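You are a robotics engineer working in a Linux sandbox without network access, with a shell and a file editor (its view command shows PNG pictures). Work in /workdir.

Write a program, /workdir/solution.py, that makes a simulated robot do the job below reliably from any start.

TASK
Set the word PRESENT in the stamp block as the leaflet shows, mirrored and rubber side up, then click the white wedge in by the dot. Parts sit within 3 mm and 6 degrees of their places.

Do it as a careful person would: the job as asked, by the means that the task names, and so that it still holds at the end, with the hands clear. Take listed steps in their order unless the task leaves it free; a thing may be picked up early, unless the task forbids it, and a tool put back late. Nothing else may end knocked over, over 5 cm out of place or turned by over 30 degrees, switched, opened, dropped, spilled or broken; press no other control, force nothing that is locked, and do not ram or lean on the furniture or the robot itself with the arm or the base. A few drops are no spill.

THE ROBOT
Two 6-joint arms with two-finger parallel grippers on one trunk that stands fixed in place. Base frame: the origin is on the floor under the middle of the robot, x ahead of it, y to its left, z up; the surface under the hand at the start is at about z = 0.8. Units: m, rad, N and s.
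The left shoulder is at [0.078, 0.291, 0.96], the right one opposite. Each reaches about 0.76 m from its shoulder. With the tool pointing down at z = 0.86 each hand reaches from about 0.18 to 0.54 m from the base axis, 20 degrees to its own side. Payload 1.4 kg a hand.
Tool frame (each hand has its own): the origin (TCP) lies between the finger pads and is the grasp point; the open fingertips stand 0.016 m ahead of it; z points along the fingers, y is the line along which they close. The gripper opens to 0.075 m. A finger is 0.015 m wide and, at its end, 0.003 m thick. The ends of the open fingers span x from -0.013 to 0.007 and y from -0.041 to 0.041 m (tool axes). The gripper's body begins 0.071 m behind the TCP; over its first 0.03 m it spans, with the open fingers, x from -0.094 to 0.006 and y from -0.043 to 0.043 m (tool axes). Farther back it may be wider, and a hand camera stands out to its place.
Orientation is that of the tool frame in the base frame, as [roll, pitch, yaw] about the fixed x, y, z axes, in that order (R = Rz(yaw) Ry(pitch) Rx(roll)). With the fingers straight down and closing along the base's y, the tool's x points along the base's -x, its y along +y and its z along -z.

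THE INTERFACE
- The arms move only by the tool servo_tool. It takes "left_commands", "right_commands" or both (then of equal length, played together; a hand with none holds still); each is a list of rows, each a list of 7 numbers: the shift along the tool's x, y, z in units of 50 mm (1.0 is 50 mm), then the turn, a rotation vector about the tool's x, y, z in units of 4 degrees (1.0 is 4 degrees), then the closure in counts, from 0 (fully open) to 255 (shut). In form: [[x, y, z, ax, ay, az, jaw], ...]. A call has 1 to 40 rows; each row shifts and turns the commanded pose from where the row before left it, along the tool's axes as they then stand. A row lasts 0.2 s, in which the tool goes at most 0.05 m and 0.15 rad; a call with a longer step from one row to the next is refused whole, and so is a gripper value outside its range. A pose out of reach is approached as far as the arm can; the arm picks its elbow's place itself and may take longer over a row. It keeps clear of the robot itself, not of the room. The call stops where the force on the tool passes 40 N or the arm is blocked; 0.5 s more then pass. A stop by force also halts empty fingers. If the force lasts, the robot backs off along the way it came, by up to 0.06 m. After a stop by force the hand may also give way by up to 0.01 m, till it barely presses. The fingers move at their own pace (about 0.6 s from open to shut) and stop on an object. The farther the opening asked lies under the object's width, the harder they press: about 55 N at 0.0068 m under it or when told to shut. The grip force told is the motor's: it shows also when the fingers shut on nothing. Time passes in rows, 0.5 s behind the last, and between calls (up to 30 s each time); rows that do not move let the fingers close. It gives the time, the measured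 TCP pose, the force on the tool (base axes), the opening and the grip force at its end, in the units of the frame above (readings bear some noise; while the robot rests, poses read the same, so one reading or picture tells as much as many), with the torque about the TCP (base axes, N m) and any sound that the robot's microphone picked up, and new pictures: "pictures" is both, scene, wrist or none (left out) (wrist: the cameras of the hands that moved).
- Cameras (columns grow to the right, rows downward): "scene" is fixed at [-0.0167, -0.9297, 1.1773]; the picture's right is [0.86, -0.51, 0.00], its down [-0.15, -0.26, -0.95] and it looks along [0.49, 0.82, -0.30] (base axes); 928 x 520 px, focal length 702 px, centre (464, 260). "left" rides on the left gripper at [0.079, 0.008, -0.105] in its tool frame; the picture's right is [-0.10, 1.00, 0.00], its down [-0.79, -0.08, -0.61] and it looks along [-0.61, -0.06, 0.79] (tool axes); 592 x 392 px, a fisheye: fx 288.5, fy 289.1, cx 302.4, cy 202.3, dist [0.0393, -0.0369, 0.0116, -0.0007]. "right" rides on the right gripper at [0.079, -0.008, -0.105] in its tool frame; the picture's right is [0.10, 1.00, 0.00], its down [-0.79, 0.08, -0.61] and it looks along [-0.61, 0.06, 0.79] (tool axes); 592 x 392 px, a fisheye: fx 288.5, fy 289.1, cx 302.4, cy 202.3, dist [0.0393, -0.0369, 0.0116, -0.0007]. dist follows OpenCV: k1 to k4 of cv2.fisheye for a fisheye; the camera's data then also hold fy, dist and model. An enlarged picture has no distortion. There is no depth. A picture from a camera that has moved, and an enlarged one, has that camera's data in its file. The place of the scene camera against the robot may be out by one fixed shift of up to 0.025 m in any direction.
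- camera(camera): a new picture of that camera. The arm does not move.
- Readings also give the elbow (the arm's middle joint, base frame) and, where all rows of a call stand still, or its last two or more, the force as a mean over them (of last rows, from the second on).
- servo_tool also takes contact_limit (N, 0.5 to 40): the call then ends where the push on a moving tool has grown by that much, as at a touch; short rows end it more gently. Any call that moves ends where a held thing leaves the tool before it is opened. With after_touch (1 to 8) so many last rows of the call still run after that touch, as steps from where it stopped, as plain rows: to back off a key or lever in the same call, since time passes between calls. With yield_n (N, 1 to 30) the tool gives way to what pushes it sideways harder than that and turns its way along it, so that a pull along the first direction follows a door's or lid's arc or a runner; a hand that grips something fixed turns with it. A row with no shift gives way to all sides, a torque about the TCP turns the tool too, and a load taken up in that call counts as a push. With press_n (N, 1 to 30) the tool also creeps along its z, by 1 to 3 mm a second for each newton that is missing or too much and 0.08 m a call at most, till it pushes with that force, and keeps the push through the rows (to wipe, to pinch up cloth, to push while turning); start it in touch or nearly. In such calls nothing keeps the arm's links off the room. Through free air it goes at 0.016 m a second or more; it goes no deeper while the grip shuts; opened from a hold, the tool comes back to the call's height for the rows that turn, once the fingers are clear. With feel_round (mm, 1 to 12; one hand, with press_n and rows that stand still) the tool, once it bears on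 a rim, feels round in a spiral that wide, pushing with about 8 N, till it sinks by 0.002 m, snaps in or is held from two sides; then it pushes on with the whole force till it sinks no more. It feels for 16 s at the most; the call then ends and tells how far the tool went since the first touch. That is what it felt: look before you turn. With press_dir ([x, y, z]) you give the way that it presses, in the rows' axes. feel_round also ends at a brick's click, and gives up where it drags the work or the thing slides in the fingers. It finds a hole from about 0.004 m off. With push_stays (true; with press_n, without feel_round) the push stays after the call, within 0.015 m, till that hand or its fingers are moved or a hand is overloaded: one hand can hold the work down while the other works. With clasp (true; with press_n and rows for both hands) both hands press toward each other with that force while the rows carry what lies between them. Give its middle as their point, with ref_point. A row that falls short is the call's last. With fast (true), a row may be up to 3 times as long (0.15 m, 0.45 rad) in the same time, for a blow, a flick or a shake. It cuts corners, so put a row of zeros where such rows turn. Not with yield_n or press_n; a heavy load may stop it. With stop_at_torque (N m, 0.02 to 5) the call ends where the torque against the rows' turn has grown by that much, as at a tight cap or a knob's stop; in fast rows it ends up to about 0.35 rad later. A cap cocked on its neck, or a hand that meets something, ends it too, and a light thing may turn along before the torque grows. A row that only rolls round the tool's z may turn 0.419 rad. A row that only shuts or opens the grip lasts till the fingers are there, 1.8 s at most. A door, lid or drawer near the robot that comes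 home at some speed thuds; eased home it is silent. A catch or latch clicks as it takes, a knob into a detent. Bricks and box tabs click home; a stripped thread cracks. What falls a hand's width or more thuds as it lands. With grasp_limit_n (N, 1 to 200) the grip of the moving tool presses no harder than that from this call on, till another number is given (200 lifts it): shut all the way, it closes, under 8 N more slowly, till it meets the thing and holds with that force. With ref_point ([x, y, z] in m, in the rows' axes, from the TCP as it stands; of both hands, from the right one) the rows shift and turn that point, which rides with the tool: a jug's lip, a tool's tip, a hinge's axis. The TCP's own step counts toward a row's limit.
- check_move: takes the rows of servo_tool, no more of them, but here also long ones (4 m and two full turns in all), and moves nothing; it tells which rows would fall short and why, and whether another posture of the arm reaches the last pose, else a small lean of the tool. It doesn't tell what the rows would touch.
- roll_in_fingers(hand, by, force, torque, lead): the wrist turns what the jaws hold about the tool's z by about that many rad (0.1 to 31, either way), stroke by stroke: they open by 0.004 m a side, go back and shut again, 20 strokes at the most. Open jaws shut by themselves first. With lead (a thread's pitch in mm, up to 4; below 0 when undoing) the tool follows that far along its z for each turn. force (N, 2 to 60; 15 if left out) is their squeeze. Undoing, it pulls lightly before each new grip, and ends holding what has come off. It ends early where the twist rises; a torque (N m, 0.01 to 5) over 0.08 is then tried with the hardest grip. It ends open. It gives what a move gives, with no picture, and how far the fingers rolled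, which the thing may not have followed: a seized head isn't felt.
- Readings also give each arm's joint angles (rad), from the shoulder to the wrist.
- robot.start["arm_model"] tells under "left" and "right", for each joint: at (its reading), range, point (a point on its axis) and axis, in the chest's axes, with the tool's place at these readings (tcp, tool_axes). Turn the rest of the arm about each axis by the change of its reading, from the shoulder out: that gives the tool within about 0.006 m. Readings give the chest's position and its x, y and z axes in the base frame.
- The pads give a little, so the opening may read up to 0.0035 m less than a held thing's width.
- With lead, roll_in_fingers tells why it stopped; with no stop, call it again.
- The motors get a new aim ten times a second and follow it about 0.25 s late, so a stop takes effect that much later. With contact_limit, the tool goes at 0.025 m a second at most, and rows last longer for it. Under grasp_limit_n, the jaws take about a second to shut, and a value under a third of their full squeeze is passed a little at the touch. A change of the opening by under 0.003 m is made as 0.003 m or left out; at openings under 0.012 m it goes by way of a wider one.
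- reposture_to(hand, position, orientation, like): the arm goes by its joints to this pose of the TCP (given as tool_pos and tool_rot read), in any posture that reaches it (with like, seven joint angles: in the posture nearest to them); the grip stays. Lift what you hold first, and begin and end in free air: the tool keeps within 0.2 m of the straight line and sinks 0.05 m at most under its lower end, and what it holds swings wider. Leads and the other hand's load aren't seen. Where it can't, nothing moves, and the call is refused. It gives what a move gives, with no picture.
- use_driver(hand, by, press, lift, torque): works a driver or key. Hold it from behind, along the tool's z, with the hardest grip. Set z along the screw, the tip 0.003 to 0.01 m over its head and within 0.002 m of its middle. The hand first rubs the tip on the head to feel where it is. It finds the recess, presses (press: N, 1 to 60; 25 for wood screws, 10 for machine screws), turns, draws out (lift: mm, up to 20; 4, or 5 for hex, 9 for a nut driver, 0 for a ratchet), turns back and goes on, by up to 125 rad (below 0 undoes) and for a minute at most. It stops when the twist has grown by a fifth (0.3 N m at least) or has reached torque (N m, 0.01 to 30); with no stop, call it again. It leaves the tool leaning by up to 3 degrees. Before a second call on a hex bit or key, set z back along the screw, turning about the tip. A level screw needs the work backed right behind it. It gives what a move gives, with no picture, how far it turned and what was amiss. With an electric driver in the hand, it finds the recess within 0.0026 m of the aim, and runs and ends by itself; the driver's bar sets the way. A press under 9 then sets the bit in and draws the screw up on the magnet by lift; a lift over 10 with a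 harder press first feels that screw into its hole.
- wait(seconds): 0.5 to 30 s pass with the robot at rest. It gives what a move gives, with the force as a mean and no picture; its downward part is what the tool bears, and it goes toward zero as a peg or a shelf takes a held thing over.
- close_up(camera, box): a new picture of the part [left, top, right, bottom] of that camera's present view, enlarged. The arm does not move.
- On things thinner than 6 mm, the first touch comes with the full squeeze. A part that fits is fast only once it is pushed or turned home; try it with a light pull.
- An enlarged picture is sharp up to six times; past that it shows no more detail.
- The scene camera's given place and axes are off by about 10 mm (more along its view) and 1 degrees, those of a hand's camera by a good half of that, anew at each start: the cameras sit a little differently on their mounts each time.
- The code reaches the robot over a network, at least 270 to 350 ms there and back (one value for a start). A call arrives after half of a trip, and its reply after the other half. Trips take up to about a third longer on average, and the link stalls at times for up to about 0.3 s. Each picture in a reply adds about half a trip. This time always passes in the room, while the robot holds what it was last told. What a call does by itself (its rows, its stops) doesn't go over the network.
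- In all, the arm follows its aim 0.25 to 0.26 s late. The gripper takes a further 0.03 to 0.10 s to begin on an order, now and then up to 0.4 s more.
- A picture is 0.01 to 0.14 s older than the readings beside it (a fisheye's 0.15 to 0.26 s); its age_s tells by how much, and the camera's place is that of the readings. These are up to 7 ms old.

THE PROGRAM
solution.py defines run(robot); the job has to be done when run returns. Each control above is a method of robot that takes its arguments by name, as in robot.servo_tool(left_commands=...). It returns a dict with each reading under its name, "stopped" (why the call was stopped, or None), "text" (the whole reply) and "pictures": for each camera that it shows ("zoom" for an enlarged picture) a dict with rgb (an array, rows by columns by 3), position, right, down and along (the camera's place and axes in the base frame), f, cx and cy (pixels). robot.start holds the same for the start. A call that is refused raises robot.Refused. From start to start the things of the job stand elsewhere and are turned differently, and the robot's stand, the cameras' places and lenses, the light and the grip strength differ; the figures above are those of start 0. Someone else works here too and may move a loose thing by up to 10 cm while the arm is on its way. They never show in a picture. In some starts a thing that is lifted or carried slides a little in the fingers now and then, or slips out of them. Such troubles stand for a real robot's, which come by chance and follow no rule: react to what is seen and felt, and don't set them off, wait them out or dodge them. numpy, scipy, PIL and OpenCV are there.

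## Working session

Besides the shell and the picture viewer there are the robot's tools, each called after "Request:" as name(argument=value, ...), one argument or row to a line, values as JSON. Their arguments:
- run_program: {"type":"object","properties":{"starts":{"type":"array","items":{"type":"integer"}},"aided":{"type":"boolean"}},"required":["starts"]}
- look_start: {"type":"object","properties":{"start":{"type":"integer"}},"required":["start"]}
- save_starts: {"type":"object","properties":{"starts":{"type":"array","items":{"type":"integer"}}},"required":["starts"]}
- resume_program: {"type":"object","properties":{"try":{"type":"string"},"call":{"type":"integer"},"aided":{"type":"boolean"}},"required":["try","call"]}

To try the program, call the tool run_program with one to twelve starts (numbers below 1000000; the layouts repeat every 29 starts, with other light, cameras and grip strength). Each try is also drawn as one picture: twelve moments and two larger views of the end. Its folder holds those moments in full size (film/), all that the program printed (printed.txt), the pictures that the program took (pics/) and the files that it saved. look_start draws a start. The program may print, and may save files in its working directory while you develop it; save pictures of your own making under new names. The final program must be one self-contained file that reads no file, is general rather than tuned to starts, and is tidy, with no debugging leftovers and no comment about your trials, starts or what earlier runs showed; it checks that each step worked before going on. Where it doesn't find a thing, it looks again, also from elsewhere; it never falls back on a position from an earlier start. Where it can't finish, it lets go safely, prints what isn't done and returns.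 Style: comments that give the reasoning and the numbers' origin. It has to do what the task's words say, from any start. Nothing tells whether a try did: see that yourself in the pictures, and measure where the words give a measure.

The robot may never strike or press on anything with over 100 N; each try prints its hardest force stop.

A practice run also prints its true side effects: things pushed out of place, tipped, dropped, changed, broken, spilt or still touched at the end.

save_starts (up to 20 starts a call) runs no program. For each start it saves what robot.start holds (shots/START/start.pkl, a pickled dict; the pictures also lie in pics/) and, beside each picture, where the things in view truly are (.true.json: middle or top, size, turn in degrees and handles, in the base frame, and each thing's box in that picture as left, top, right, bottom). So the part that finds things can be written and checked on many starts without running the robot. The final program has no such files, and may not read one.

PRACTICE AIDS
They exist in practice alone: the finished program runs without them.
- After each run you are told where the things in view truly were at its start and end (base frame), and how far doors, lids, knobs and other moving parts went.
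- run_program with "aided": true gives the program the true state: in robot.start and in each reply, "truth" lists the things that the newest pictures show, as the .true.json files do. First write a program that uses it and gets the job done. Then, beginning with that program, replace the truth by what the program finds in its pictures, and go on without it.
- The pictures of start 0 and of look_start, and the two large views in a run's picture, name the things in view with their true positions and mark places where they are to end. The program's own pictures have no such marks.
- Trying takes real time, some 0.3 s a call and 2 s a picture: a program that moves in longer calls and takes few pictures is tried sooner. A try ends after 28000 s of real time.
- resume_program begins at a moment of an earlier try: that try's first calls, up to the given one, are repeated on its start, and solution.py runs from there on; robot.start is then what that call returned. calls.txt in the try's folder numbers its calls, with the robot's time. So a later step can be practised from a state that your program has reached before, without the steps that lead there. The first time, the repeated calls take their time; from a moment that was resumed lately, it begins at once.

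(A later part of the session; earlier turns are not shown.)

```bash
cd /workdir; cat src/5_scene.py src/6_room.py
```

```text
# ---------------------------------------------------------------------------------------------
# Finding the fingers, the block, the leaflet and the loose parts
# ---------------------------------------------------------------------------------------------

# A finger's outline as its camera sees it (tool frame, y from the finger's inner face): down the
# outer front edge, across the tip and back up the inner rear edge.
FINGER_OUTLINE = np.array([[7.6, 20.3, -45], [6.5, 7.6, -11.7], [6.0, 3.0, 16], [6.0, 0.4, 16],
                           [-6.7, 0.4, 16.3], [-31.5, 0.4, -18]]) / 1000


def fit_mount(picture, side, opening):
    """The camera's true pose in the tool frame, from the open fingers' outlines; None if unclear."""
    corners = FINGER_OUTLINE + [0, opening / 2, 0]
    edges = np.vstack([segment(a, b, 0.002) for a, b in zip(corners, corners[1:])])
    edges = np.vstack([edges, edges * [1, -1, 1, -1, 1, -1]])
    view = View(picture, nominal_mount(side), [])
    light = view.tone.mean(2)
    pixels, normals = view.edge_normals(np.eye(4), edges)
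    inward = view.pixels(np.c_[np.full(len(edges), -0.005), np.sign(edges[:, 1]) * (opening / 2 + 0.006),
                               np.full(len(edges), -0.02)]) - pixels
    outward = -np.sign(np.median((inward * normals).sum(1)))
    # The mount may be out by some 5 mm, and by more along the view: try all shifts to 3 times that.
    shifts = grid(np.arange(-14, 15), np.arange(-14, 15), np.arange(-24, 25, 3)) / 1000 @ view.pose[:3, :3].T
    places, beside = view.pixels(edges[::3, :3] + shifts[:, None]), 1.5 * outward * normals[::3]
    contrast = (sample(light, places + beside) - sample(light, places - beside)).clip(-1, 3).mean(1)
    T = pose(p=shifts[contrast.argmax()])
    for reach in (3, 2, 1.5, 1.5):
        pixels, normals = view.edge_normals(T, edges)
        offsets = np.arange(-reach - 1, reach + 1.1, 0.25)
        rise = np.gradient(profiles(light, pixels, normals, offsets), axis=1) * 4 * outward
        offset, steepness = nearest_peak(rise, offsets, reach)
        slopes = view.edge_slopes(T, edges, pixels, normals)
        step, _ = robust_step(slopes, offset, 0.3 * ramp(steepness, 0.1, 1), reach / 5,
                              firmness([0.02] * 3 + [0.01] * 3), untwist(inv(T)))
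        T = T @ twist(step)
    fitting = (np.abs(offset - slopes @ step) < 0.5) & (steepness > 0.3)
    return inv(T) @ view.pose if fitting.mean() > 0.65 else None


def plan_view(view, xs, ys, z):
    """The picture laid onto a level plane, rows along x: its points, colours and what is seen."""
    points = grid(xs, ys, [z])
    shape = (len(xs), len(ys))
    return (points.reshape(shape + (3,)), sample(view.rgb, view.pixels(points)).reshape(shape + (3,)),
            view.sees(points).reshape(shape))


def guess_block(view):
    """Likely poses of the block in a view posed in the base frame: a reddish bar on a yellowish board."""
    cell = 0.004
    points, rgb, seen = plan_view(view, np.arange(0.15, 0.85, cell), np.arange(-0.55, 0.55, cell), 0.8 - TABLE_Z - 0.01)
    logs = np.log(rgb + 6)
    red = (logs[..., 0] - logs[..., 1]).clip(0, 0.45)
    yellow = (logs[..., 0] - logs[..., 2]).clip(0, 0.45)
    red, yellow = (np.where(seen, m, m[seen].mean()).astype(np.float32) for m in (red, yellow))
    found = []
    for yaw in rad(np.arange(-30, 31, 6)):
        x, y, _ = (grid(np.arange(-45, 46), np.arange(-72, 73), [0]) * cell @ rot(2, yaw)).T.reshape(3, 91, 145)
        score = 0
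        for image, outside in ((red, np.maximum(np.abs(x) - BLOCK_X, np.abs(y) - BLOCK_Y)),
                               (yellow, np.maximum(np.abs(x - BOARD_MID) - BOARD_X, np.abs(y) - BOARD_Y))):
            inner, ring = outside < 0, (outside > 0.005) & (outside < 0.035)
            score = score + cv2.filter2D(image, -1, (inner / inner.sum() - ring / ring.sum()).astype(np.float32))
        best = np.unravel_index(score.argmax(), score.shape)
        found.append((score[best], pose(rot(2, yaw), points[best] + 0.01 * UP)))
    return [T for _, T in sorted(found, key=lambda pair: -pair[0])[:3]]


def slide_along(view, T, solids, spread):
    """The long edges fit as well at any shift along the slot, so the short ones are tried at each."""
    edges = FIXTURE.edges[FIXTURE.short]
    edges = edges[~hidden(view.eye, apply(T, edges[:, :3]), carried(T, solids))]
    shifts = np.arange(-80, 81) * 0.0005
    poses = T @ pose(p=np.outer(shifts, (0, 1, 0)))
    points = apply(poses, edges[:, :3])
    pixels = view.pixels(points)
    across = unit(view.pixels(apply(poses, edges[:, :3] + 1e-4 * edges[:, 3:])) - pixels)[..., ::-1] * [0.7, -0.7]
    steepness = norm(sample(view.tone, pixels + across) - sample(view.tone, pixels - across), axis=-1) / 1.4
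    seen = view.sees(points.reshape(-1, 3)).reshape(steepness.shape)
    votes = (seen * (ramp(steepness, 0.1, 0.6) - 0.3)).sum(1)
    # A shift has to win six points more than staying does, and yet more if it is beyond the spread.
    return poses[(votes - 6 * ramp(np.abs(shifts), 0, 0.004) - 0.15 * (shifts / spread) ** 2).argmax()]


def fit_fixture(view, covariance, solids, rough, ends):
    """How the block and board seem displaced in a view, the covariance of that, and the share of
    their edges that fit. If rough, their colours first draw the fit in from 30 pixels away.
    Without ends, only the edges along the slot are used."""
    T, prior = np.eye(4), np.linalg.inv(covariance)
    logs = np.log(view.tone ** 2 + 4)
    red, yellow = (logs[..., 0] - logs[..., 1]).clip(0, 0.45), (logs[..., 0] - logs[..., 2]).clip(-0.1, 0.4)
    for reach in (30, 24, 16, 10) * rough + (6, 4, 5, 3, 3):
        if reach == 5 and ends:
            T = slide_along(view, T, solids, np.sqrt(covariance[1, 1]))
        ok = view.sees(apply(T, FIXTURE.edges[:, :3]), carried(T, solids)) & (ends | ~FIXTURE.short)
        if reach > 6:                              # only where the block and the board end
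            far = (np.cross(FIXTURE.edges[:, 3:], UP) * (view.eye - FIXTURE.edges[:, :3])).sum(1) < 0
            ok &= np.isin(FIXTURE.names, ("foot", "board foot")) | np.isin(FIXTURE.names, ("rim", "board")) & far
        if ok.sum() < 30:
            return np.eye(4), covariance, 0.0
        edges = FIXTURE.edges[ok]
        pixels, normals = view.edge_normals(T, edges)
        if reach > 6:
            offsets = np.arange(-reach - 5.0, reach + 5.5)
            of_board = np.isin(FIXTURE.names[ok], ("board", "board foot"))[:, None]
            sums = np.where(of_board, *(profiles(m, pixels, normals, offsets) for m in (yellow, red))).cumsum(1)
            rise = (sums[:, :-10] + sums[:, 10:] - 2 * sums[:, 5:-5]) / 5
            offset, height = nearest_peak(rise, offsets[5:-5] + 0.5, reach)
            weights, scale = ramp(height, 0, 0.12) ** 2, reach / 6
        else:
            offset, steepness = find_edges(view, pixels, normals, reach)
            weights, scale = ramp(steepness, 0, 0.6) ** 2, reach / 4
        slopes = view.edge_slopes(T, edges, pixels, normals)
        # Neighbouring points of an edge err alike, so five count as one.
        step, information = robust_step(slopes, offset, weights / 5, scale, prior, untwist(inv(T)))
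        T = T @ twist(step)
    fits, short = (np.abs(offset - slopes @ step) < 1) & (weights > 0.1), FIXTURE.short[ok]
    share = min((fits[kind].sum() + 4) / (kind.sum() + 5) for kind in (short, ~short))
    return T, np.linalg.inv(information), share


# The leaflet's stand (origin in the middle of its foot): a sheet that leans back by 30 degrees.
LEAFLET_FOOT, LEAFLET_LENGTH, LEAFLET_HALF = -0.099, 0.309, 0.21
# Its brown drawings of the block, as corners in mm: to the left of its middle, and up the sheet.
LEAFLET_DRAWINGS = [[(192, 212), (102, 201), (105, 173), (194, 187)], [(87, 200), (-203, 200), (-203, 152), (87, 160)],
                    [(197, 77), (118, 69), (124, 17), (197, 26)], [(88, 103), (-48, 87), (-45, 45), (90, 63)],
                    [(-62, 88), (-199, 88), (-199, 49), (-62, 49)]]


def find_leaflet(views):
    """The pose of the leaflet's stand beside the board, and how well its drawings match."""
    across, up, _ = grid(np.arange(-200, 201, 12), np.arange(8, 240, 12), [0]).T
    brown = np.array([any(cv2.pointPolygonTest(np.float32(d), (a, u), False) > 0 for d in LEAFLET_DRAWINGS)
                      for a, u in zip(across, up)]) * 1.0
    sheet = np.c_[LEAFLET_FOOT + up / 2000, across / 1000, 0.002 + up / 1000 * np.cos(rad(30))]
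    centre = np.array([-0.04, -0.5, 0.0])
    for span in ((0.13, 0.12, 0.27), (0.02, 0.02, 0.05)):
        places = centre + grid(*(np.linspace(-s, s, 13) for s in span))
        poses = pose(rot(2, places[:, 2]), np.c_[places[:, :2], np.full(len(places), TABLE_Z)])
        points = apply(poses, sheet)
        match = 0
        for view in views:
            pixels = view.pixels(points)
            chroma, brightness = view.chroma(sample(blur(view.rgb, 1.5), pixels))
            height, width = view.rgb.shape[:2]
            seen = (brightness > -1.3) & (np.abs(pixels - [width / 2, height / 2]) < [width / 2, height / 2]).all(-1)
            looks_brown = ramp(chroma[..., 0], 0.06, 0.18)
            match = match + (seen * (looks_brown - 0.3) * (brown - brown.mean())).mean(1) / brown.var()
        centre = places[match.argmax()]
    return poses[match.argmax()], match.max()


def colour_spots(view, colours):
    """For each colour, the places on or round the board where the picture shows a patch of it
    that is about as large as a part. The wedge (None) stands out only against the board."""
    cell = 0.002
    points, rgb, seen = plan_view(view, np.arange(-0.26, 0.2, cell), np.arange(-0.36, 0.36, cell), -0.016)
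    found = {}
    for colour in colours:
        patch = view.likeness(rgb, colour)[BODY] * seen
        if colour is None:
            behind = view.eye + (points - view.eye) * (BOARD_Z - view.eye[2]) / (-0.016 - view.eye[2])
            patch *= (ground(behind) > TABLE_Z) * (norm(view.chroma(rgb)[0], axis=-1) < 0.2)
            patch = cv2.morphologyEx(patch, cv2.MORPH_OPEN, np.ones((3, 3)))
        if colour == "orange":                     # the block's brown is much the same hue
            patch *= 1 - 0.8 * hidden(view.eye, (points - 0.007 * UP).reshape(-1, 3), FIXTURE.solids[1:], 0.002).reshape(seen.shape)
        amount = blur(patch, 0.008 / cell)
        peaks = (amount == cv2.dilate(amount, np.ones((11, 11)))) & (amount > 0.1)
        found[colour] = points[peaks][np.argsort(-amount[peaks])[:3]]
    return found
# ---------------------------------------------------------------------------------------------
# What the arms must keep clear of
# ---------------------------------------------------------------------------------------------

TIP = grid((0.006, -0.0065), (0, 0.003), [0.016])  # a fingertip's corners; y from its inner face


def hand_balls(opening):
    """Balls (x, y, z, radius) in the tool frame that stand for the gripper and its camera. Away
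    from the fingertips the radius includes room for a degree or two of error."""
    balls = []
    # Sections of a finger: z, rear x, thickness, radius.
    for z, back, thick, radius in ((0.016, -0.0065, 0.003, 0), (0.008, -0.012, 0.0045, 0), (0, -0.018, 0.006, 0),
                                   (-0.012, -0.027, 0.008, 0.001), (-0.026, -0.041, 0.013, 0.002),
                                   (-0.04, -0.057, 0.019, 0.003), (-0.051, -0.09, 0.022, 0.003)):
        xs = np.linspace(back, 0.006, 2 + int((0.006 - back) / 0.016))
        for s in (1, -1):
            balls += [(x, s * (opening / 2 + thick), z, radius) for x in xs]
            balls += [(x, s * opening / 2, z, radius) for x in (xs[0], xs[-1])]
    balls += [(*p, 0.005) for p in grid(np.linspace(-0.092, 0.004, 5), (-0.045, -0.022, 0, 0.022, 0.045), [-0.068])]
    balls += [(*p, 0.008) for p in grid((-0.09, -0.044, 0.002), (-0.042, 0.042), [-0.09])]
    balls += [(x, y, z, 0.005) for x, z in ((0.099, -0.114), (0.082, -0.13), (0.086, -0.1)) for y in (-0.017, 0.017)]
    balls += [(x, 0, -0.116, 0.012) for x in (0.015, 0.04, 0.065)]
    balls += [(-0.044, 0, z, 0.038) for z in (-0.11, -0.14, -0.17)]
    return np.array(balls)


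# Balls on the forearm and on the wrist's first link, by their place in the chain of links().
ARM_BALLS = {2: np.array([(x, 0, 0.06, 0.045) for x in (0.05, 0.1, 0.15, 0.2, 0.245)]),
             3: np.array([(0.035, 0, 0.04, 0.04), (0.074, 0, 0.06, 0.043), (0.074, 0, 0.0, 0.035)])}


def sheet_corners(leaflet):
    """The leaflet's sheet, taken as 14 mm thick so that it cannot slip between the hand's balls."""
    corners = grid((-0.006, 0.008), (-LEAFLET_HALF - 0.003, LEAFLET_HALF + 0.003), (0, LEAFLET_LENGTH))
    return apply(leaflet @ pose(rot(1, rad(30)), (LEAFLET_FOOT, 0, 0)), corners)


class Room:
    """The surroundings as convex solids."""

    def __init__(self, parts, leaflet, base, parked):
        """parts: those that stand in the way; base: the robot's; parked: the other hand's tool pose."""
        things = [grid((BOARD_MID - BOARD_X, BOARD_MID + BOARD_X), (-BOARD_Y, BOARD_Y), (-0.1, BOARD_Z)),
                  grid((-BLOCK_X, BLOCK_X), (-BLOCK_Y, BLOCK_Y), (-0.1, 0)),
                  # The painter's things behind the board: pens and a lid close by, then a jar, then bottles.
                  grid((0.145, 0.5), (-0.6, 0.6), (-0.1, TABLE_Z + 0.02)),
                  grid((0.086, 0.5), (0.165, 0.26), (-0.1, TABLE_Z + 0.016)),
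                  grid((0.135, 0.5), (0.08, 0.2), (-0.1, TABLE_Z + 0.09)),
                  grid((0.24, 0.5), (-0.6, 0.6), (-0.1, 0.25)),
                  apply(base, grid((0, 0.17), (-0.46, 0.46), (0.8, 0.9))),       # the beam that bears the arms
                  apply(parked, grid((-0.11, 0.11), (-0.07, 0.07), (-0.3, 0.03)))]
        things += [grid((-CLEAT_X, CLEAT_X), (s * SLOT_Y, s * CLEAT_Y), (-0.1, CLEAT_Z)) for s in (1, -1)]
        # A stamp's rubber is narrower than its body, so its box ends at the plate.
        things += [apply(part.pose, grid((-1, 1), (-1, 1), (-1, 0.9)) * part.half) for part in parts]
        # The stand: its sheet, its foot plate, and the space between its two props.
        things += [sheet_corners(leaflet),
                   apply(leaflet, grid((LEAFLET_FOOT, -LEAFLET_FOOT), (-LEAFLET_HALF, LEAFLET_HALF), (-0.1, 0.003))),
                   apply(leaflet, [(x, y, z) for x, z in ((-0.099, 0), (0.03, 0.22), (0.099, 0)) for y in (-0.135, 0.135)])]
        self.sheet = solid(sheet_corners(leaflet))
        self.things = [(corners.min(0) - 0.07, corners.max(0) + 0.07, solid(corners).astype(np.float32))
                       for corners in things]

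    def gaps(self, points):
        """The distance of each point from the nearest solid, up to 7 cm."""
        flat = points.reshape(-1, 3).astype(np.float32)
        x, y, z = np.ascontiguousarray(flat.T)
        gaps = np.minimum(z - TABLE_Z, 0.07)
        for low, high, planes in self.things:
            near = np.flatnonzero((x > low[0]) & (x < high[0]) & (y > low[1]) & (y < high[1]) & (z < high[2]))
            beyond = planes[:, :3] @ flat[near].T + planes[:, 3:]
            gaps[near] = np.minimum(gaps[near], norm(beyond.clip(0), axis=0) + beyond.max(0).clip(None, 0))
        return gaps.reshape(points.shape[:-1])
```

```bash
cd /workdir; cat src/7_hand.py src/8_plan.py
```

```text
# ---------------------------------------------------------------------------------------------
# One arm with its gripper and camera
# ---------------------------------------------------------------------------------------------

class Setback(Exception):
    """A step did not work out; the job looks again and goes on from what it finds."""


FULL_OPENING = 0.075
# A moving joint trails its command by its friction: this far (rad), as measured in slow steps.
LAG = np.array([0.0045, 0.016, 0.009, 0.0095, 0.01, 0.0068])
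# How far the readings may be out before any picture: each joint's zero, the arm's base against
# the block, and a rest at the tool that changes with the posture.
ERROR_SPREAD = np.r_[[0.035] * 6, 0.025, 0.025, 0.012, 0.01, 0.01, 0.1, [0.0015] * 3, [0.007] * 3]


class Hand:
    """Moves one arm, and learns from its pictures where that arm truly is."""

    def __init__(self, robot, side):
        self.robot, self.side = robot, side
        self.mount = nominal_mount(side)
        self.base = np.eye(4)                      # the base frame in the block's, once that is found
        self.errors, self.covariance = np.zeros(18), np.diag(ERROR_SPREAD ** 2)
        self.clicked = False
        self.read(robot.start)
        self.command = self.pictured = self.joints
        self.sag = np.zeros(6)                     # the middle of each joint's friction band
        self.heading = np.zeros(6)                 # to which side of that band each joint leans
        self.in_step = False                       # whether command is what the robot aims at
        self.jaw = FULL_OPENING
        self.load = None                           # the held part, and its pose in the tool frame
        self.home = ik(side, pose(attitude(0, 8), (0.24, 0.33 * SIDES[side], 1.03)))

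    # ----- Where the arm is

    def read(self, reply):
        self.reply = reply
        turn = Rotation.from_euler("xyz", reply[f"{self.side}_tool_rot"]).as_matrix()
        self.reading = pose(turn, reply[f"{self.side}_tool_pos"])
        self.joints = ik(self.side, self.reading)
        self.opening = reply[f"{self.side}_opening"]
        self.clicked |= any(sound in str(reply.get("heard")) for sound in ("snap", "click"))

    def tool_at(self, q, errors=None):
        errors = self.errors if errors is None else errors
        return twist(errors[..., 6:12]) @ self.base @ fk(self.side, q + errors[..., :6]) @ twist(errors[..., 12:])

    @property
    def tool(self):
        return self.tool_at(self.joints)

    def solve(self, T):
        """The joint readings at which the tool truly stands at T."""
        base = twist(self.errors[6:12]) @ self.base
        return ik(self.side, inv(base) @ T @ inv(twist(self.errors[12:]))) - self.errors[:6]

    def clearances(self, q, room, opening, load=None):
        """The gap between the room and each ball of the arm, the hand and its load."""
        chain = links(self.side, q + self.errors[:6])
        base = twist(self.errors[6:12]) @ self.base
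        balls = hand_balls(opening)
        if load:
            corners = grid((-1, 0, 1), (-1, 0, 1), (-1, 1)) * load[0].half
            balls = np.vstack([balls, np.c_[apply(load[1], corners), np.zeros(len(corners))]])
        groups = [(self.tool_at(q), balls)] + [(base @ chain[k], group) for k, group in ARM_BALLS.items()]
        points = np.concatenate([apply(T, group[:, :3]) for T, group in groups], -2)
        return room.gaps(points) - np.concatenate([group[:, 3] for _, group in groups])

    def strain(self, T, room, opening, lift=0.03):
        """A cost of tool poses: nil with room all round, infinite where the arm cannot stand or
        cannot rise straight up by lift."""
        q = self.solve(T)
        slack = np.minimum(joint_room(q), joint_room(self.solve(pose(p=lift * UP) @ T)))
        cost = np.full(len(T), np.inf)
        # 0.05 rad leave room for the friction band and for small corrections.
        ok = np.flatnonzero(slack > 0.05)
        for chunk in np.array_split(ok, len(ok) // 1500 + 1) if len(ok) else []:
            gaps = self.clearances(q[chunk], room, opening)
            cost[chunk] = np.where(gaps.min(1) > 0.001, 0.25 * (ramp(gaps, 0.008, 0) ** 2).sum(1), np.inf)
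        return cost + ramp(slack, 0.2, 0.05) ** 2

    # ----- Seeing

    def view_of(self, picture):
        fingers = carried(inv(self.mount), finger_solids(self.opening))
        return View(picture, self.tool @ self.mount, fingers)

    def picture(self):
        return self.robot.camera(camera=self.side)["pictures"][self.side]

    def look(self, solids):
        """A new picture, placed by the block and board in it."""
        view = self.view_of(self.picture())
        self.place(view, solids)
        return view

    def place(self, view, solids):
        """Fits a view to the block and lets a Kalman filter put the misfit down to the arm's errors."""
        kept = np.r_[np.ones(12), [np.exp(-norm(self.joints - self.pictured) / 0.5) * 0.9] * 6]
        self.errors = self.errors * kept
        self.covariance = self.covariance * np.outer(kept, kept) + np.diag((1 - kept ** 2) * ERROR_SPREAD ** 2)
        self.pictured = self.joints
        view.pose = self.tool @ self.mount
        slopes = untwist(self.tool_at(self.joints, self.errors + 1e-5 * np.eye(18)) @ inv(self.tool)).T * 1e5
        before = slopes @ self.covariance @ slopes.T
        unsure = np.trace(before[:3, :3]) > 0.008 ** 2
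        for rough, ends in [(True, True)] if unsure else [(False, True), (True, True), (False, False)]:
            shift, after, share = fit_fixture(view, before, solids, rough, ends)
            if share > 0.68:
                gain = self.covariance @ slopes.T @ np.linalg.inv(before)
                self.errors = self.errors + gain @ untwist(inv(shift))
                self.covariance = self.covariance - gain @ (before - after) @ gain.T
                view.pose, view.placed = inv(shift) @ view.pose, True
                break
        view.balance()
        log("  place", self.side, "share %.2f" % share, "rough" * rough + "long" * (not ends), (untwist(inv(self.tool) @ shift @ self.tool) * 1e3).round(1))
        return view.placed

    def doubt_base(self):
        """The board lies loose, and a push on the block may have slid it by a millimetre or two."""
        self.covariance[[6, 7, 11], [6, 7, 11]] += np.array([0.0015, 0.0015, 0.005]) ** 2

    def enlarge(self, view, point, size):
        """A close-up of size (m) across round a point of the view just taken."""
        half = int(np.clip(view.scale(point) * size * 500, 48, 190))
        limit = np.array(view.rgb.shape[1::-1]) - half
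        x, y = np.clip(view.pixels(point), half, limit).astype(int).tolist()
        reply = self.robot.close_up(camera=self.side, box=[x - half, y - half, x + half, y + half])
        zoom = View(reply["pictures"]["zoom"], view.pose, view.fingers)
        zoom.board_colour = view.board_colour
        return zoom

    # ----- Moving

    def rows(self, commands):
        T = fk(self.side, np.vstack([self.command, commands]))
        steps = untwist(inv(T[:-1]) @ T[1:])
        jaw = round(255 * (1 - self.jaw / FULL_OPENING))
        return np.c_[steps[:, :3] / 0.05, np.degrees(steps[:, 3:]) / 4, np.full(len(steps), jaw)].tolist()

    def send(self, commands, **options):
        """Plays joint commands, a row each. A stop ends it with a Setback."""
        for first in range(0, len(commands), 40):
            batch = commands[first:first + 40]
            try:
                self.read(self.robot.servo_tool(**{f"{self.side}_commands": self.rows(batch)}, **options))
            except self.robot.Refused as refusal:
                raise Setback(f"a move was refused: {refusal}") from None
            self.command = batch[-1]
            if "out of reach" in self.reply["text"]:
                self.in_step = False
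            if self.reply["stopped"]:
                self.rest()
                raise Setback(f"the {self.side} arm stopped: {self.reply['stopped']}")

    def rest(self):
        """After the robot has moved by its own rules, its aim is only known to be near the reading."""
        self.command, self.heading, self.in_step = self.joints, np.zeros(6), False

    def get_in_step(self):
        """Rows are relative, so in free air the aim is set anew by an absolute move on the spot."""
        q = np.clip(self.command, JOINT_LOW + 0.02, JOINT_HIGH - 0.02)
        T = fk(self.side, q)
        try:
            self.read(self.robot.reposture_to(
                hand=self.side, position=T[:3, 3].tolist(), like=self.reply[f"{self.side}_joint angles"],
                orientation=Rotation.from_matrix(T[:3, :3]).as_euler("xyz").tolist()))
            self.command, self.in_step = q, True
        except self.robot.Refused:
            pass

    def between(self, a, b, step):
        """Joint angles from a (left out) to b, at most step and 0.13 rad apart at the tool."""
        T = fk(self.side, np.linspace(a, b, 9))
        moves = untwist(inv(T[:-1]) @ T[1:])
        count = 8 * max(norm(moves[:, :3], axis=1).max() / step, norm(moves[:, 3:], axis=1).max() / 0.13)
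        return np.linspace(a, b, int(count) + 2)[1:]

    def follow(self, path, step=0.04, free=True):
        """Goes through joint readings, each command leading its joint by the friction band. A move
        in free air also shows where the middle of that band lies."""
        commands, start, expected = [self.command], self.joints, self.joints
        for q in path:
            self.heading = np.clip(self.heading + (q - start) / 0.0015, -1, 1)
            command = np.clip(q + self.sag + LAG * self.heading, JOINT_LOW + 0.015, JOINT_HIGH - 0.015)
            if len(commands) > 1 and step > 0.02:  # the arm trails by a row, and would cut the corner
                commands.append(commands[-1])
            commands.extend(self.between(commands[-1], command, step))
            start, expected = q, np.clip(expected, command - self.sag - LAG, command - self.sag + LAG)
        self.send(commands[1:])
        log("  follow", ((self.joints - expected) * 1e3).round(), (self.sag * 1e3).round(), free, self.in_step)
        if free and self.in_step:                  # each landing scatters, so it is believed only a little
            self.sag += 0.15 * (expected - self.joints).clip(-0.015, 0.015)

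    def straight(self, T, step=0.012, free=True):
        """Moves the tool along a line to T, which has to lie close by."""
        start = self.tool
        move = untwist(inv(start) @ T)
        shares = np.linspace(0, 1, int(norm(move[:3]) / 0.012) + 2)[1:]
        path = self.solve(start @ twist(shares[:, None] * move))
        if joint_room(path).min() < -0.1 or norm(move[3:]) > rad(35):
            raise Setback("a pose is out of reach")
        self.follow(path, step, free)

    def settle(self, T, tolerance, free=True):
        """Corrects until the fingertips are within tolerance (x, y, z) of their place at T.
        Each move lands up to 2 mm off by chance, so a third correction would be no better."""
        for _ in range(2):
            miss = (self.tool - T)[:3] @ [0, 0, 0.012, 1]
            log("  settle", (miss * 1e3).round(1))
            if (np.abs(miss) > tolerance).any():
                self.straight(T, free=free)

    def way_out(self, T, height, room, opening):
        """The shift that lifts the tool from T by height, within the plane between the fingers:
        upright if there is room, else aslant, as under the leaning leaflet."""
        upward = UP - T[:3, 1] * T[2, 1]
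        upward = upward / upward[2] if upward[2] > 0.5 else UP
        shifts = height * (upward + np.outer((0, 0.35, -0.35, 0.7, -0.7), unit(np.cross(T[:3, 1], UP))))
        q = self.solve(pose(p=shifts[:, None] * np.linspace(0, 1, 5)[:, None]) @ T)
        gaps = self.clearances(q.reshape(-1, 6), room, opening, self.load).reshape(len(shifts), 5, -1)
        lack = (np.minimum(gaps[:, :1], 0.01) - gaps).max((1, 2))      # of 1 cm, or of what there is at T
        return shifts[(lack + 0.001 * np.array([0, 1, 1, 2, 2]) + 0.1 * (-joint_room(q).min(1)).clip(0)).argmin()]

    def rise(self, height, room):
        """Lifts the hand, as far as the joints allow."""
        shift = self.way_out(self.tool, height, room, self.opening)
        path = self.solve(pose(p=np.linspace(0, 1, 5)[1:, None] * shift) @ self.tool)
        path = path[path[:, 2] > 0.3]
        if len(path):
            self.follow(np.clip(path, JOINT_LOW + 0.02, JOINT_HIGH - 0.02), 0.015)

    def set_jaw(self, opening):
        self.jaw = min(opening, FULL_OPENING)
        self.send([self.command] * 2)

    def is_empty(self):
        """Whether the fingers have shut as far as they were told, on nothing."""
        return self.opening < self.jaw + 0.002

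    def route(self, goal, room, opening, margin):
        """The shortest of some simple joint paths to the goal that keeps this far from the room, if any."""
        start, s = self.joints, SIDES[self.side]

        def shifted(q, shift):
            moved = self.solve(pose(p=shift) @ self.tool_at(q))
            return np.clip(moved if moved[2] > 0.3 else q, JOINT_LOW + 0.03, JOINT_HIGH - 0.03)

        def keeps_clear(a, b):
            key = a.tobytes() + b.tobytes()
            if key not in known:
                qs = np.vstack([a, self.between(a, b, 0.012)])
                tools, needed = self.tool_at(qs)[:, :3, 3], margin
                for place, there in ends:          # near the ends, no more room is asked than there is
                    needed = np.minimum(needed, there - 0.003 + margin * norm(tools - place, axis=1)[:, None] / 0.075)
                known[key] = (self.clearances(qs, room, opening, self.load) > needed).all()
            return known[key]

        known = {}
        ends = [(self.tool_at(q)[:3, 3], self.clearances(q, room, opening, self.load)) for q in (start, goal)]
        # An end is left or reached from above, along the leaflet's slope, or from beside the leaflet.
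        shifts = [0.03 * UP, 0.07 * UP, 0.12 * UP, (0.025, 0, 0.04), (0, 0.04, 0.005), (0.01, 0.08, 0.03), (-0.05, 0.02, 0.02)]
        exits, entries = ([[]] + [[q] for q in (shifted(end, shift) for shift in shifts) if keeps_clear(end, q)]
                          for end in (start, goal))
        middles = self.solve(pose(attitude(-25 * s, np.array([15, 25, 25, 25])),
                                  [(-0.1, 0.06 * s, 0.12), (-0.08, 0, 0.16), (-0.15, 0.02 * s, 0.2), (-0.04, -0.05 * s, 0.12)]))
        middles = [[]] + [[q] for q in middles if joint_room(q) > 0.03] + [[shifted((start + goal) / 2, 0.06 * UP)], [self.home]]
        paths = [[start] + out + middle + into + [goal] for out, middle, into in product(exits, middles, entries)]
        for path in sorted(paths, key=lambda path: norm(np.diff(path, axis=0), axis=1).sum()):
            if all(map(keeps_clear, path, path[1:])):
                return path[1:]
        return None

    def travel(self, goal, room):
        """Goes to the goal with 15 mm to spare all round or, failing that, slowly with 6."""
        if not self.in_step:
            self.get_in_step()
        for margin, step in ((0.015, 0.04), (0.006, 0.021)):
            path = self.route(goal, room, self.opening if self.load else self.jaw, margin)
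            if path:
                return self.follow(path, step)
        raise Setback(f"the {self.side} arm has no free way")
# ---------------------------------------------------------------------------------------------
# Planning grasps
# ---------------------------------------------------------------------------------------------

GRASP_STEP = rad(5)
SPARE_OPENING = 0.016                              # 8 mm beside each finger on the way down
INSERT_DEPTH = 0.007                               # deep enough for the slot to guide a part that is let go
INSERT_GAP = 0.007                                 # to its neighbour: along the slot, pictures may be 3 mm out
# Turns about the closing line, in grasp steps, from which a part let go still falls onto the face
# that was meant, and their costs. Even the wedge on its narrow foot tips over only at 20 degrees.
ASKEW = [(0, 0.0), (1, 0.3), (-1, 0.3), (2, 0.9), (-2, 0.9)]


class Grasps:
    """All the tool's orientations in a part's frame: the line that it closes along, which way
    round, and its turn about that line. Lines 0 to 2 are the part's axes; the others are the
    diagonals of its faces, which serve to fetch it from where no hand can stand square to it."""

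    def __init__(self, part):
        diagonals = [unit(part.half * signs) for s in (1, -1) for signs in ((1, s, 0), (1, 0, s), (0, 1, s))]
        turns, widths = [], []
        for line in list(np.eye(3)) + diagonals:
            z = np.eye(3)[np.abs(line).argmin()]
            about = Rotation.from_rotvec(np.outer(np.arange(72) * GRASP_STEP, line)).as_matrix()
            turns += [about @ np.c_[np.cross(y, z), y, z] for y in (line, -line)]
            widths.append(np.ptp(part.skin @ line))
        self.turns, self.widths = np.vstack(turns), np.array(widths)
        self.lines = np.repeat(np.arange(len(widths)), 144)


def tilt_of(R):
    """How far the fingers lean toward the camera's side, in degrees."""
    return np.degrees(np.arctan2(-R[..., 2, 0], -R[..., 2, 2]))


def usable(R):
    """Whether the tool may stand so by the table: beyond -40 degrees its heel touches, beyond 55
    its camera. Its fingers must also close about level."""
    return (np.abs(tilt_of(R) - 7.5) < 48) & (np.abs(R[..., 2, 1]) < 0.45)


def grasp_pose(part, T, turn, width, start=None):
    """The tool's pose, turned as given in the part's frame, that takes a part at T by its top
    11 mm or so; and how far the fingertips then reach below that top. The pads start over the
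    part's middle, or at start (part's frame), and are drawn up from there."""
    heights = apply(T, part.skin)[..., 2]
    top, bottom = heights.max(-1), heights.min(-1)
    tips = np.vstack([(TIP + [0, y, 0]) * [1, s, 1] for s in (1, -1) for y in (width / 2, (width + SPARE_OPENING) / 2)])
    tool = T @ pose(turn, turn @ [0.002, 0, -0.01] if start is None else start)
    corners = apply(tool, tips)
    under = np.max([ground(corners + offset) for offset in grid((-0.002, 0.002), (-0.002, 0.002), [0])], 0)
    wanted = bottom + np.clip(top - bottom - 0.011, 0, 0.012)
    # The tips stay 3.5 mm off the ground, or just 2 where a part stands out little from the slot.
    under += np.clip(top[..., None] - under - 0.007, 0.002, 0.0035)
    rise = np.maximum(wanted - corners[..., 2].min(-1), (under - corners[..., 2]).max(-1)).clip(0)
    upward = UP - tool[..., :3, 1] * tool[..., 2:3, 1]             # within the plane between the fingers
    tool[..., :3, 3] += upward * (rise / upward[..., 2])[..., None]
    return tool, top - corners[..., 2].min(-1) - rise


def grasp_costs(hand, part, grasps, poses, room):
    """The cost of each grasp for a part at each of the poses."""
    R = poses[:, None, :3, :3] @ grasps.turns
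    costs = np.full(R.shape[:2], np.inf)
    for line, width in enumerate(grasps.widths):
        which, grasp = np.nonzero(usable(R) & (grasps.lines == line))
        if len(which):
            tools, depth = grasp_pose(part, poses[which], grasps.turns[grasp], width)
            blind = hidden((tools @ hand.mount)[:, :3, 3], poses[which, :3, 3], [room.sheet], 0.004)
            costs[which, grasp] = (hand.strain(tools, room, width + SPARE_OPENING) + 1.5 * blind
                                   + np.where(depth > 0.0035, 2.5 * ramp(depth, 0.01, 0.0035) ** 2, np.inf)
                                   + 0.3 * ramp(np.abs(tilt_of(tools[:, :3, :3])), 15, 50) ** 2
                                   + 4 * np.abs(tools[:, 2, 1]) + 0.5 * (line == 2) + 1.5 * (line > 2))
    return costs


def slot_poses(part, y):
    """The part's poses in the slot: letter upright as seen from the robot, and for a part that is
    alike either way also half turned."""
    yaws = rad([-90, 90][:1 + part.symmetric])
    return pose(rot(2, yaws), (0, y, part.half[2] - INSERT_DEPTH))


def insertion_strain(hand, tools, room):
    """The camera must see the slot from above, so leaning toward it costs."""
    return hand.strain(tools, room, 2 * PART_Y + 0.002, 0.035) + 3.5 * ramp(tilt_of(tools[:, :3, :3]), 15, 50)


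def free_places(room, count=7):
    """Well-spread places on the board with the most room round them."""
    points = grid(np.arange(-0.11, 0.051, 0.01), np.arange(-0.2, 0.201, 0.01), [BOARD_Z])
    ring = np.vstack([[0, 0, 0]] + [rot(2, np.arange(12) * np.pi / 6) @ [r, 0, 0] for r in (0.012, 0.026, 0.04, 0.055)])
    blocked = room.gaps(points[:, None] + ring + 0.006 * UP) < 0.004
    radius = np.where(blocked, norm(ring, axis=1), 0.07).min(1) + 0.01 * (1 - blocked.mean(1))
    places = []
    while len(places) < count and radius.max() > 0.025:
        places.append(points[radius.argmax()])
        radius[norm(points - places[-1], axis=1) < 0.055] = 0
    return np.array(places).reshape(-1, 3)


class Plan:
    """The cheapest chain of grasps that takes a part from where it lies into the slot, by way of
    set-downs on free places of the board where one grasp does not do."""

    def __init__(self, hands, part, y, rooms, tried):
        self.part, self.goals, grasps = part, slot_poses(part, y), Grasps(part)
        faces = [np.eye(3)]
        if part.pose[2, 2] < 0.8:                  # it needs turning over, maybe in two goes
            faces += [rot(1, np.pi / 2), rot(1, -np.pi / 2)] + [rot(0, np.pi / 2), rot(0, -np.pi / 2)] * bool(part.colour)
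        if part.pose[2, 2] < -0.5:
            faces.append(rot(0, np.pi))
        turns = (rot(2, rad(np.arange(0, 360, 30)))[:, None] @ faces).reshape(-1, 3, 3)
        self.stops = part.settled(pose(turns, free_places(rooms[0])[:, None]).reshape(-1, 4, 4))
        standing = part.settled(pose(p=(-0.08, 0, 0)))

        take, put, insert = [], [], []
        for hand, room in zip(hands, rooms):
            costs = grasp_costs(hand, part, grasps, np.concatenate([self.stops, part.pose[None]]), room)
            take.append(costs)
            by_turn = costs[:-1].reshape(len(self.stops), -1, 72)
            put.append(np.min([np.roll(by_turn, k, 2) + extra for k, extra in ASKEW], 0).reshape(costs[:-1].shape))
            insert.append(np.full(len(grasps.turns), np.inf))
            ok = usable(grasps.turns) & (grasps.lines == 1)
            held = inv(standing) @ grasp_pose(part, standing, grasps.turns[ok], 2 * PART_Y)[0]
            insert[-1][ok] = np.min([insertion_strain(hand, goal @ held, room) for goal in self.goals], 0)
        take, put, insert = np.hstack(take), np.hstack(put), np.hstack(insert)

        # Each grasp costs 2. onward: the cost of going on with a grasp once the part is held in it.
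        onward = insert
        for _ in range(4):
            self.remaining = 2 + (take[:-1] + onward).min(1)
            onward = np.minimum(insert, (put + self.remaining[:, None]).min(0))
        total = take[-1] + onward

        def alike(hand, R, angle):
            cosine = (np.einsum("gij,ij->g", part.pose[:3, :3] @ grasps.turns, R) - 1) / 2
            return np.concatenate([(cosine > np.cos(rad(angle))) & (other is hand) for other in hands])

        for hand, R in tried:                      # after a failure, prefer another way
            total[alike(hand, R, 22)] += 1.5
        for _ in range(20):                        # the cheapest grasp to which a way leads
            best = total.argmin()
            if not np.isfinite(total[best]):
                break
            which, grasp = divmod(best, len(grasps.turns))
            self.hand, self.turn, self.square = hands[which], grasps.turns[grasp], grasps.lines[grasp] < 3
            self.width = grasps.widths[grasps.lines[grasp]]
            # The fingers must sit high enough on the part for the way that it will stand next, too.
            after = standing if onward[best] == insert[best] else self.stops[(put[:, best] + self.remaining).argmin()]
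            self.start = (inv(after) @ grasp_pose(part, after, self.turn, self.width)[0])[:3, 3]
            hand, opening = self.hand, self.width + SPARE_OPENING
            self.approach = hand.way_out(self.tool(), 0.03, rooms[which], opening)
            if hand.route(hand.solve(pose(p=self.approach) @ self.tool()), rooms[which], opening, 0.006):
                log("plan", part.name, "%.2f" % total[best], hand.side, self.turn[:, 1], "tilt %.0f" % tilt_of(self.tool()[:3, :3]), self.approach * 1e3)
                return
            total[alike(hand, self.tool()[:3, :3], 12)] = np.inf
        raise Setback(f"no grasp reaches the {part.name}")

    def tool(self):
        """The tool's pose for the first grasp, from the part's latest pose."""
        return grasp_pose(self.part, self.part.pose, self.turn, self.width, self.start)[0]

    def destination(self, held, room):
        """For the part as it truly sits in the hand: the cost of going on, whether that is straight
        into the slot, and the pose to bring it to."""
        across = abs(held[1, 1]) > 0.97            # held by the faces that meet the slot's walls
        direct = insertion_strain(self.hand, self.goals @ inv(held), room) if across else [np.inf]
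        options = [(np.min(direct), True, self.goals[np.argmin(direct)])]
        for k, extra in ASKEW:
            turned = inv(held)[:3, :3] @ rot(1, k * GRASP_STEP) @ held[:3, :3]
            poses = self.part.settled(self.stops @ pose(turned))
            tools = poses @ inv(held)
            ok = np.flatnonzero(usable(tools[:, :3, :3]) & np.isfinite(self.remaining))
            if len(ok):
                costs = self.hand.strain(tools[ok], room, self.width + 0.012) + extra + self.remaining[ok]
                options.append((costs.min(), False, poses[ok[costs.argmin()]]))
        return min(options, key=lambda option: option[0])
```

```bash
cd /workdir; sed -n 1,300p src/9_job.py
```

```text
# ---------------------------------------------------------------------------------------------
# Looking
# ---------------------------------------------------------------------------------------------

# Scores of merit(): in close-ups true poses get over 0.6 and false ones under 0.55; wide pictures
# show less, and what they suggest is always checked in a close-up before it is gripped.
SURE, LIKELY = 0.57, 0.48


class Bench:
    """What is known of the things on the table, and the looking that keeps it true."""

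    def __init__(self, robot):
        self.hands = [Hand(robot, side) for side in SIDES]
        self.hand = self.hands[0]                  # the one at work; the other waits at home
        self.word = [Part(*entry) for entry in WORD]
        self.stamps, self.wedge = self.word[:-1], self.word[-1]
        self.parts = self.word + [Part(*entry) for entry in SPARES]
        self.leaflet = None
        self.ruled_out = []                        # colours and places that proved to be no part

    def others(self, part=None):
        return [other for other in self.parts if other.pose is not None and other is not part]

    def solids(self, part=None):
        """What may hide this part: the block, the board, the leaflet and all other parts."""
        poses = [(other, other.pose) for other in self.others(part) if not other.lost]
        if self.hand.load and self.hand.load[0] is not part:
            poses.append((self.hand.load[0], self.hand.tool @ self.hand.load[1]))
        return FIXTURE.solids + [solid(sheet_corners(self.leaflet))] + [carried(T, [other.solid])[0] for other, T in poses]

    def room(self, part=None, hand=None):
        """All but this part. A lost one still counts where it was, in case it was only overlooked."""
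        hand = hand or self.hand
        other = self.hands[hand is self.hands[0]]
        return Room(self.others(part), self.leaflet, hand.base, other.tool_at(other.home))

    def use(self, hand):
        if hand is not self.hand:
            self.hand.travel(self.hand.home, self.room())
            self.hand = hand

    # ----- The first look round

    def leave_start(self):
        """Brings both hands home, away from the leaflet's stand, which is as high as they are."""
        for hand in self.hands:
            hand.get_in_step()
            start = hand.reading
            x, y, z = start[:3, 3]
            places = []
            if z < 0.95:
                # A low hand has the leaning sheet over it or before it, and steps out first.
                places = [(x, y + 0.11, z), (x - 0.1, y + 0.11, z + 0.1)] if x > 0.4 else [(x - 0.06, y, z)]
                places.append((min(x - 0.06, 0.28), places[-1][1], 1.03))
            hand.follow([ik(hand.side, pose(start[:3, :3], place)) for place in places] + [hand.home], 0.025)

    def calibrate(self, hand):
        """Finds the camera's true place on the gripper, against several backgrounds if need be."""
        mounts = []
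        for shift in (None, (0, 0), (0.04, -0.08), (-0.03, -0.04), (0.04, 0)):
            if shift is None:
                picture = hand.robot.start["pictures"][hand.side]
            else:
                place = (shift[0], shift[1] * SIDES[hand.side], 0)
                hand.follow([ik(hand.side, pose(p=place) @ fk(hand.side, hand.home))])
                picture = hand.picture()
            mounts += [mount for mount in [fit_mount(picture, hand.side, hand.opening)] if mount is not None]
            if len(mounts) == 2:
                break
        if not mounts:
            raise Setback(f"the {hand.side} camera does not show the fingers clearly")
        hand.mount = mounts[0] @ twist(untwist(inv(mounts[0]) @ mounts[-1]) / 2)

    def find_block(self, hand):
        """Looks for the block from one high place after another."""
        s = SIDES[hand.side]
        for x, y, yaw in ((0.33, 0.12, -25), (0.3, 0.03, -10), (0.27, 0.2, -10), (0.33, 0.18, -45), (0.27, 0.1, 0)):
            hand.follow([ik(hand.side, pose(attitude(yaw * s, 10), (x, y * s, 1.0)))])
            picture = hand.picture()
            for guess in guess_block(hand.view_of(picture)):
                hand.base = inv(guess)
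                view = hand.view_of(picture)
                if hand.place(view, FIXTURE.solids):
                    return view
            hand.base = np.eye(4)
        raise Setback("the stamp block was not found")

    def survey(self):
        """Finds the cameras' places, the block, the leaflet, and the parts that show at once."""
        self.leave_start()
        for hand in self.hands:
            self.calibrate(hand)
        left, right = self.hands
        views = [self.find_block(left)]
        # From its home the right hand sees the leaflet, and mostly the block too.
        right.base = twist(left.errors[6:12]) @ left.base
        views.append(right.look(FIXTURE.solids))
        if not views[-1].placed:
            left.follow([left.home])
            right.base = np.eye(4)
            self.find_block(right)
            right.follow([right.home])
            views[-1] = right.look(FIXTURE.solids)
        self.leaflet, match = find_leaflet(views)
        log("leaflet", self.leaflet[:2, 3], match)
        self.notice(views[0])
        for point in ((-0.05, 0.1, BOARD_Z), (-0.05, -0.13, BOARD_Z)):
            self.go_and_see(np.array(point), 0.27)
            self.examine(self.look())

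    # ----- Looking for parts

    def go_and_see(self, point, distance, wanted=UP, seen_from=(), part=None):
        """Brings a camera to where it sees a point, or a part there, from about the wanted
        direction, and from elsewhere than before."""
        yaws, tilts, offs = grid(np.arange(-120, 121, 15), np.arange(-35, 21, 5), (4, 12, 20)).T
        R = attitude(yaws, tilts)
        options = []
        for hand in self.hands:
            # The point is to show so many degrees above the picture's middle, where the fingers end.
            rays = (R @ hand.mount[:3, :3] @ rot(0, rad(offs)))[..., 2]
            room = self.room(hand=hand)
            for reach in distance * np.array([1, 1.2, 1.5]):
                eyes = point - reach * rays
                tools = pose(R, eyes - R @ hand.mount[:3, 3])
                q = hand.solve(tools)
                ok = np.flatnonzero(joint_room(q) > 0.06)
                ok = ok[hand.clearances(q[ok], room, FULL_OPENING).min(1, initial=1) > 0.02]
                # Seen from 20 degrees aside, a part shows its sides as well as its top.
                cost = ((np.arccos(-rays[ok] @ wanted) - rad(20)) / rad(20)) ** 2
                for eye in seen_from:
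                    cost += 4 * ramp(norm(rays[ok] - unit(point - eye), axis=1), 0.6, 0.2)
                cost += 3 * hidden(point, eyes[ok], self.solids(part) if part else []) + 8 * hidden(point, eyes[ok], [room.sheet], 0.015)
                block = apply(inv(tools[ok] @ hand.mount), grid([0], (-BLOCK_Y, 0, BLOCK_Y), [0]))
                slopes = block[..., :2] / block[..., 2:].clip(0.01)
                cost += 1 - ((np.abs(slopes[..., 0]) < 1.2) & (np.abs(slopes[..., 1] + 0.25) < 0.45)).mean(1)
                cost += 0.4 * norm(q[ok] - hand.joints, axis=1) + 0.7 * (hand is not self.hand) + 3 * (reach / distance - 1)
                options += [(c, hand, q[k]) for c, k in zip(cost, ok)]
        for _, hand, q in sorted(options, key=lambda option: option[0])[:48:4]:
            if hand.route(q, self.room(hand=hand), FULL_OPENING, 0.006):
                self.use(hand)
                hand.jaw = FULL_OPENING
                return hand.travel(q, self.room())
        raise Setback("no camera can be brought to see that place")

    def look(self):
        """A picture by the hand at work, from which all that is known is brought up to date."""
        view = self.hand.look(self.solids())
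        if view.placed:
            self.notice(view)
        return view

    def notice(self, view):
        """Marks loose stamps that are no longer where they were as lost, and looks for the lost ones."""
        for part in self.others():
            if part.lost or part.seated or not part.colour:
                continue
            solids, middle = self.solids(part), part.pose[:3, 3]
            if view.scale(middle) < 0.9 or view.sees(apply(part.pose, part.skin[::7]), solids).mean() < 0.6:
                continue
            likeness = view.likeness(sample(view.rgb, view.pixels(apply(part.pose, part.spots))), part.colour)
            if likeness[[BODY, RUBBER]].max(0).mean() < 0.06:
                log("  gone", part.name, middle)
                part.lost = True
            elif view.scale(middle) > 1.35 * part.detail:
                self.adopt([part], view, [middle])
        lost = [part for part in self.parts if part.lost and part.colour]
        spots = colour_spots(view, {part.colour for part in lost}) if lost else {}
        for part in lost:
            self.adopt([part], view, spots[part.colour])

    def is_open(self, part, place):
        """Whether a place is neither another part's nor ruled out for this one."""
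        taken = [other.pose[:3, 3] for other in self.others(part) if not other.lost]
        taken += [spot for colour, spot in self.ruled_out if colour == part.colour]
        if self.hand.load:
            taken.append((self.hand.tool @ self.hand.load[1])[:3, 3])
        on_block = (np.abs(place[:2]) < (BLOCK_X, BLOCK_Y)).all()
        return all(norm(place - spot) > 0.013 for spot in taken) and (part in self.word or not on_block)

    def adopt(self, parts, view, places, least=LIKELY):
        """Takes the best pose that any of these parts has near any of the places, if it is good enough."""
        found = [(*locate([view], part, place, 10, self.solids(part))[0], part)
                 for part, place in product(parts, places) if self.is_open(part, place)]
        found = [(score, T, part) for score, T, part in found if score > least and self.is_open(part, T[:3, 3])]
        if found:
            score, T, part = max(found, key=lambda entry: entry[0])
            part.pose, part.detail, part.lost = T, view.scale(T[:3, 3]), False
            log("  adopt", part.name, "%.2f" % score, describe(T, part))

    def examine(self, view, on_paper=False):
        """Checks in close-ups what might be a lost part. On the board the wedge shows as a pale
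        patch, as does a stamp from straight above; on the white paper it shows by its edges alone."""
        colours = sorted({part.colour for part in self.parts if part.lost and part.colour}) + [None]
        spots = colour_spots(view, colours)
        if on_paper:
            strip = outline(rectangle(BOARD_X + 0.022, BOARD_Y + 0.022, TABLE_Z + 0.008, BOARD_MID), 0.033)[:, :3]
            strip = strip[view.sees(strip, self.solids()) & (norm(strip - view.eye, axis=1) < 0.3)]
            found = sorted((locate([view], self.wedge, place, 24, self.solids())[0] for place in strip), key=lambda pair: -pair[0])
            log("  paper", [("%.2f" % score, (T[:2, 3] * 1e3).round()) for score, T in found[:4]])
            spots[None] = [*spots[None], *[T[:3, 3] for score, T in found if score > LIKELY and self.is_open(self.wedge, T[:3, 3])][:3]]
        for colour, places in spots.items():
            for place in places:
                parts = [part for part in self.parts if part.lost and colour in (None, part.colour) and self.is_open(part, place)]
                if parts:
                    self.adopt(parts, self.hand.enlarge(view, place, 0.075), [place], SURE)

    def search(self, part):
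        """Looks where the part was last, then over the board and the table round it, until
        something like it turns up."""
        places = [(0.06, -0.13), (-0.1, -0.16), (0.06, 0.02), (-0.12, 0.0), (-0.1, 0.17), (0.04, 0.17), (0, -0.25)]
        for distance in (0.23, 0.19, 0.3):
            for x, y in [part.pose[:2, 3]] + places if part.pose is not None else places:
                self.go_and_see(np.array([x, y, BOARD_Z]), distance)
                view = self.look()
                if part.lost:
                    self.examine(view, on_paper=part is self.wedge)
                if not part.lost:
                    return
            self.ruled_out.clear()
        raise Setback(f"the {part.name} was not found")

    def inspect(self, part):
        """Finds how a part lies, in close-ups from as many sides as it takes to be sure."""
        zooms = []
        for _ in range(9):
            if part.lost:
                zooms = []
                self.search(part)
            before = part.pose[:3, 3]
            wanted = unit(UP + 0.8 * part.pose[:3, 2] * bool(part.colour))
            self.go_and_see(before, 0.17, wanted, [zoom.eye for zoom in zooms], part)
            view = self.look()
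            if norm(part.pose[:3, 3] - before) > 0.025:             # it has turned up elsewhere
                zooms = []
                continue
            zooms.insert(0, self.hand.enlarge(view, part.pose[:3, 3], 0.075))
            solids = self.solids(part)
            found = locate(zooms, part, part.pose[:3, 3], 14, solids)
            for axis in range(3):                  # the same box, the other way round
                T = fit_resting(zooms, part, found[0][1] @ pose(rot(axis, np.pi)), solids)
                found.append((merit(zooms, part, T, solids), T))
            score, T = max(found, key=lambda pair: pair[0])
            rival = max((other for other, A in found if difference(part, A, T) > 0.005), default=0)
            log("inspect", part.name, self.hand.side, "%.2f rival %.2f" % (score, rival), describe(T, part), show(zooms[0], part, T))
            if score > SURE - 0.1:
                part.pose, part.detail, part.lost = T, zooms[0].scale(T[:3, 3]), False
            if score > SURE and (score - rival > 0.05 or len(zooms) == 3):
                return
            if score < SURE - 0.1 or len(zooms) == 3:
                self.ruled_out.append((part.colour, before))
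                part.lost = True
        raise Setback(f"the {part.name} could not be made out")


# ---------------------------------------------------------------------------------------------
# The job
# ---------------------------------------------------------------------------------------------

class Job(Bench):
    """Takes the parts to the slot, one after the other."""

    # ----- Taking and putting down

    def check_place(self, part):
        """Refines a part's pose from where the hand stands, just before it is gripped."""
        before = part.pose
        view, solids = self.look(), self.solids(part)
        if view.sees(apply(before, part.skin), solids).mean() < 0.5:
            log("check", part.name, "hidden")
            return                                 # hidden from here; the grip will tell
        zoom = self.hand.enlarge(view, before[:3, 3], 0.06)
        score, T = locate_near(zoom, part, before, solids)
        log("check", part.name, "%.2f" % score, "%.1f" % (difference(part, T, before) * 1e3), describe(T, part), show(zoom, part, T))
        if score < 0.52:
            raise Setback(f"the {part.name} is not as it was")
        part.pose, part.lost = T, False

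    def check_load(self):
        """Finds how the held part sits in the fingers now. False if the picture does not tell."""
        hand = self.hand
        part, held = hand.load
        view = self.look()
        if hand.is_empty():
            raise Setback(f"the {part.name} has slipped out")
        zoom = hand.enlarge(view, (hand.tool @ held)[:3, 3], 0.06)
        score, now = locate_held(zoom, part, hand.tool, held, self.solids(part))
        log("load", part.name, "%.2f" % score, ((now - held)[:3, 3] * 1e3).round(1), (untwist(now @ inv(held))[4] * 1e3).round(), describe(hand.tool @ now, part), show(zoom, part, hand.tool @ now))
        if score > 0.45:
            hand.load = (part, now)
        return score > 0.45

    def pick(self, part):
        """Takes the part with the first grasp of the best plan for it, and gives that plan."""
        plan = Plan(self.hands, part, self.entry_of(part), [self.room(part, hand) for hand in self.hands], part.tried)
        hand = plan.hand
        part.tried.append((hand, plan.tool()[:3, :3]))
        self.use(hand)
        hand.jaw = plan.width + SPARE_OPENING
```

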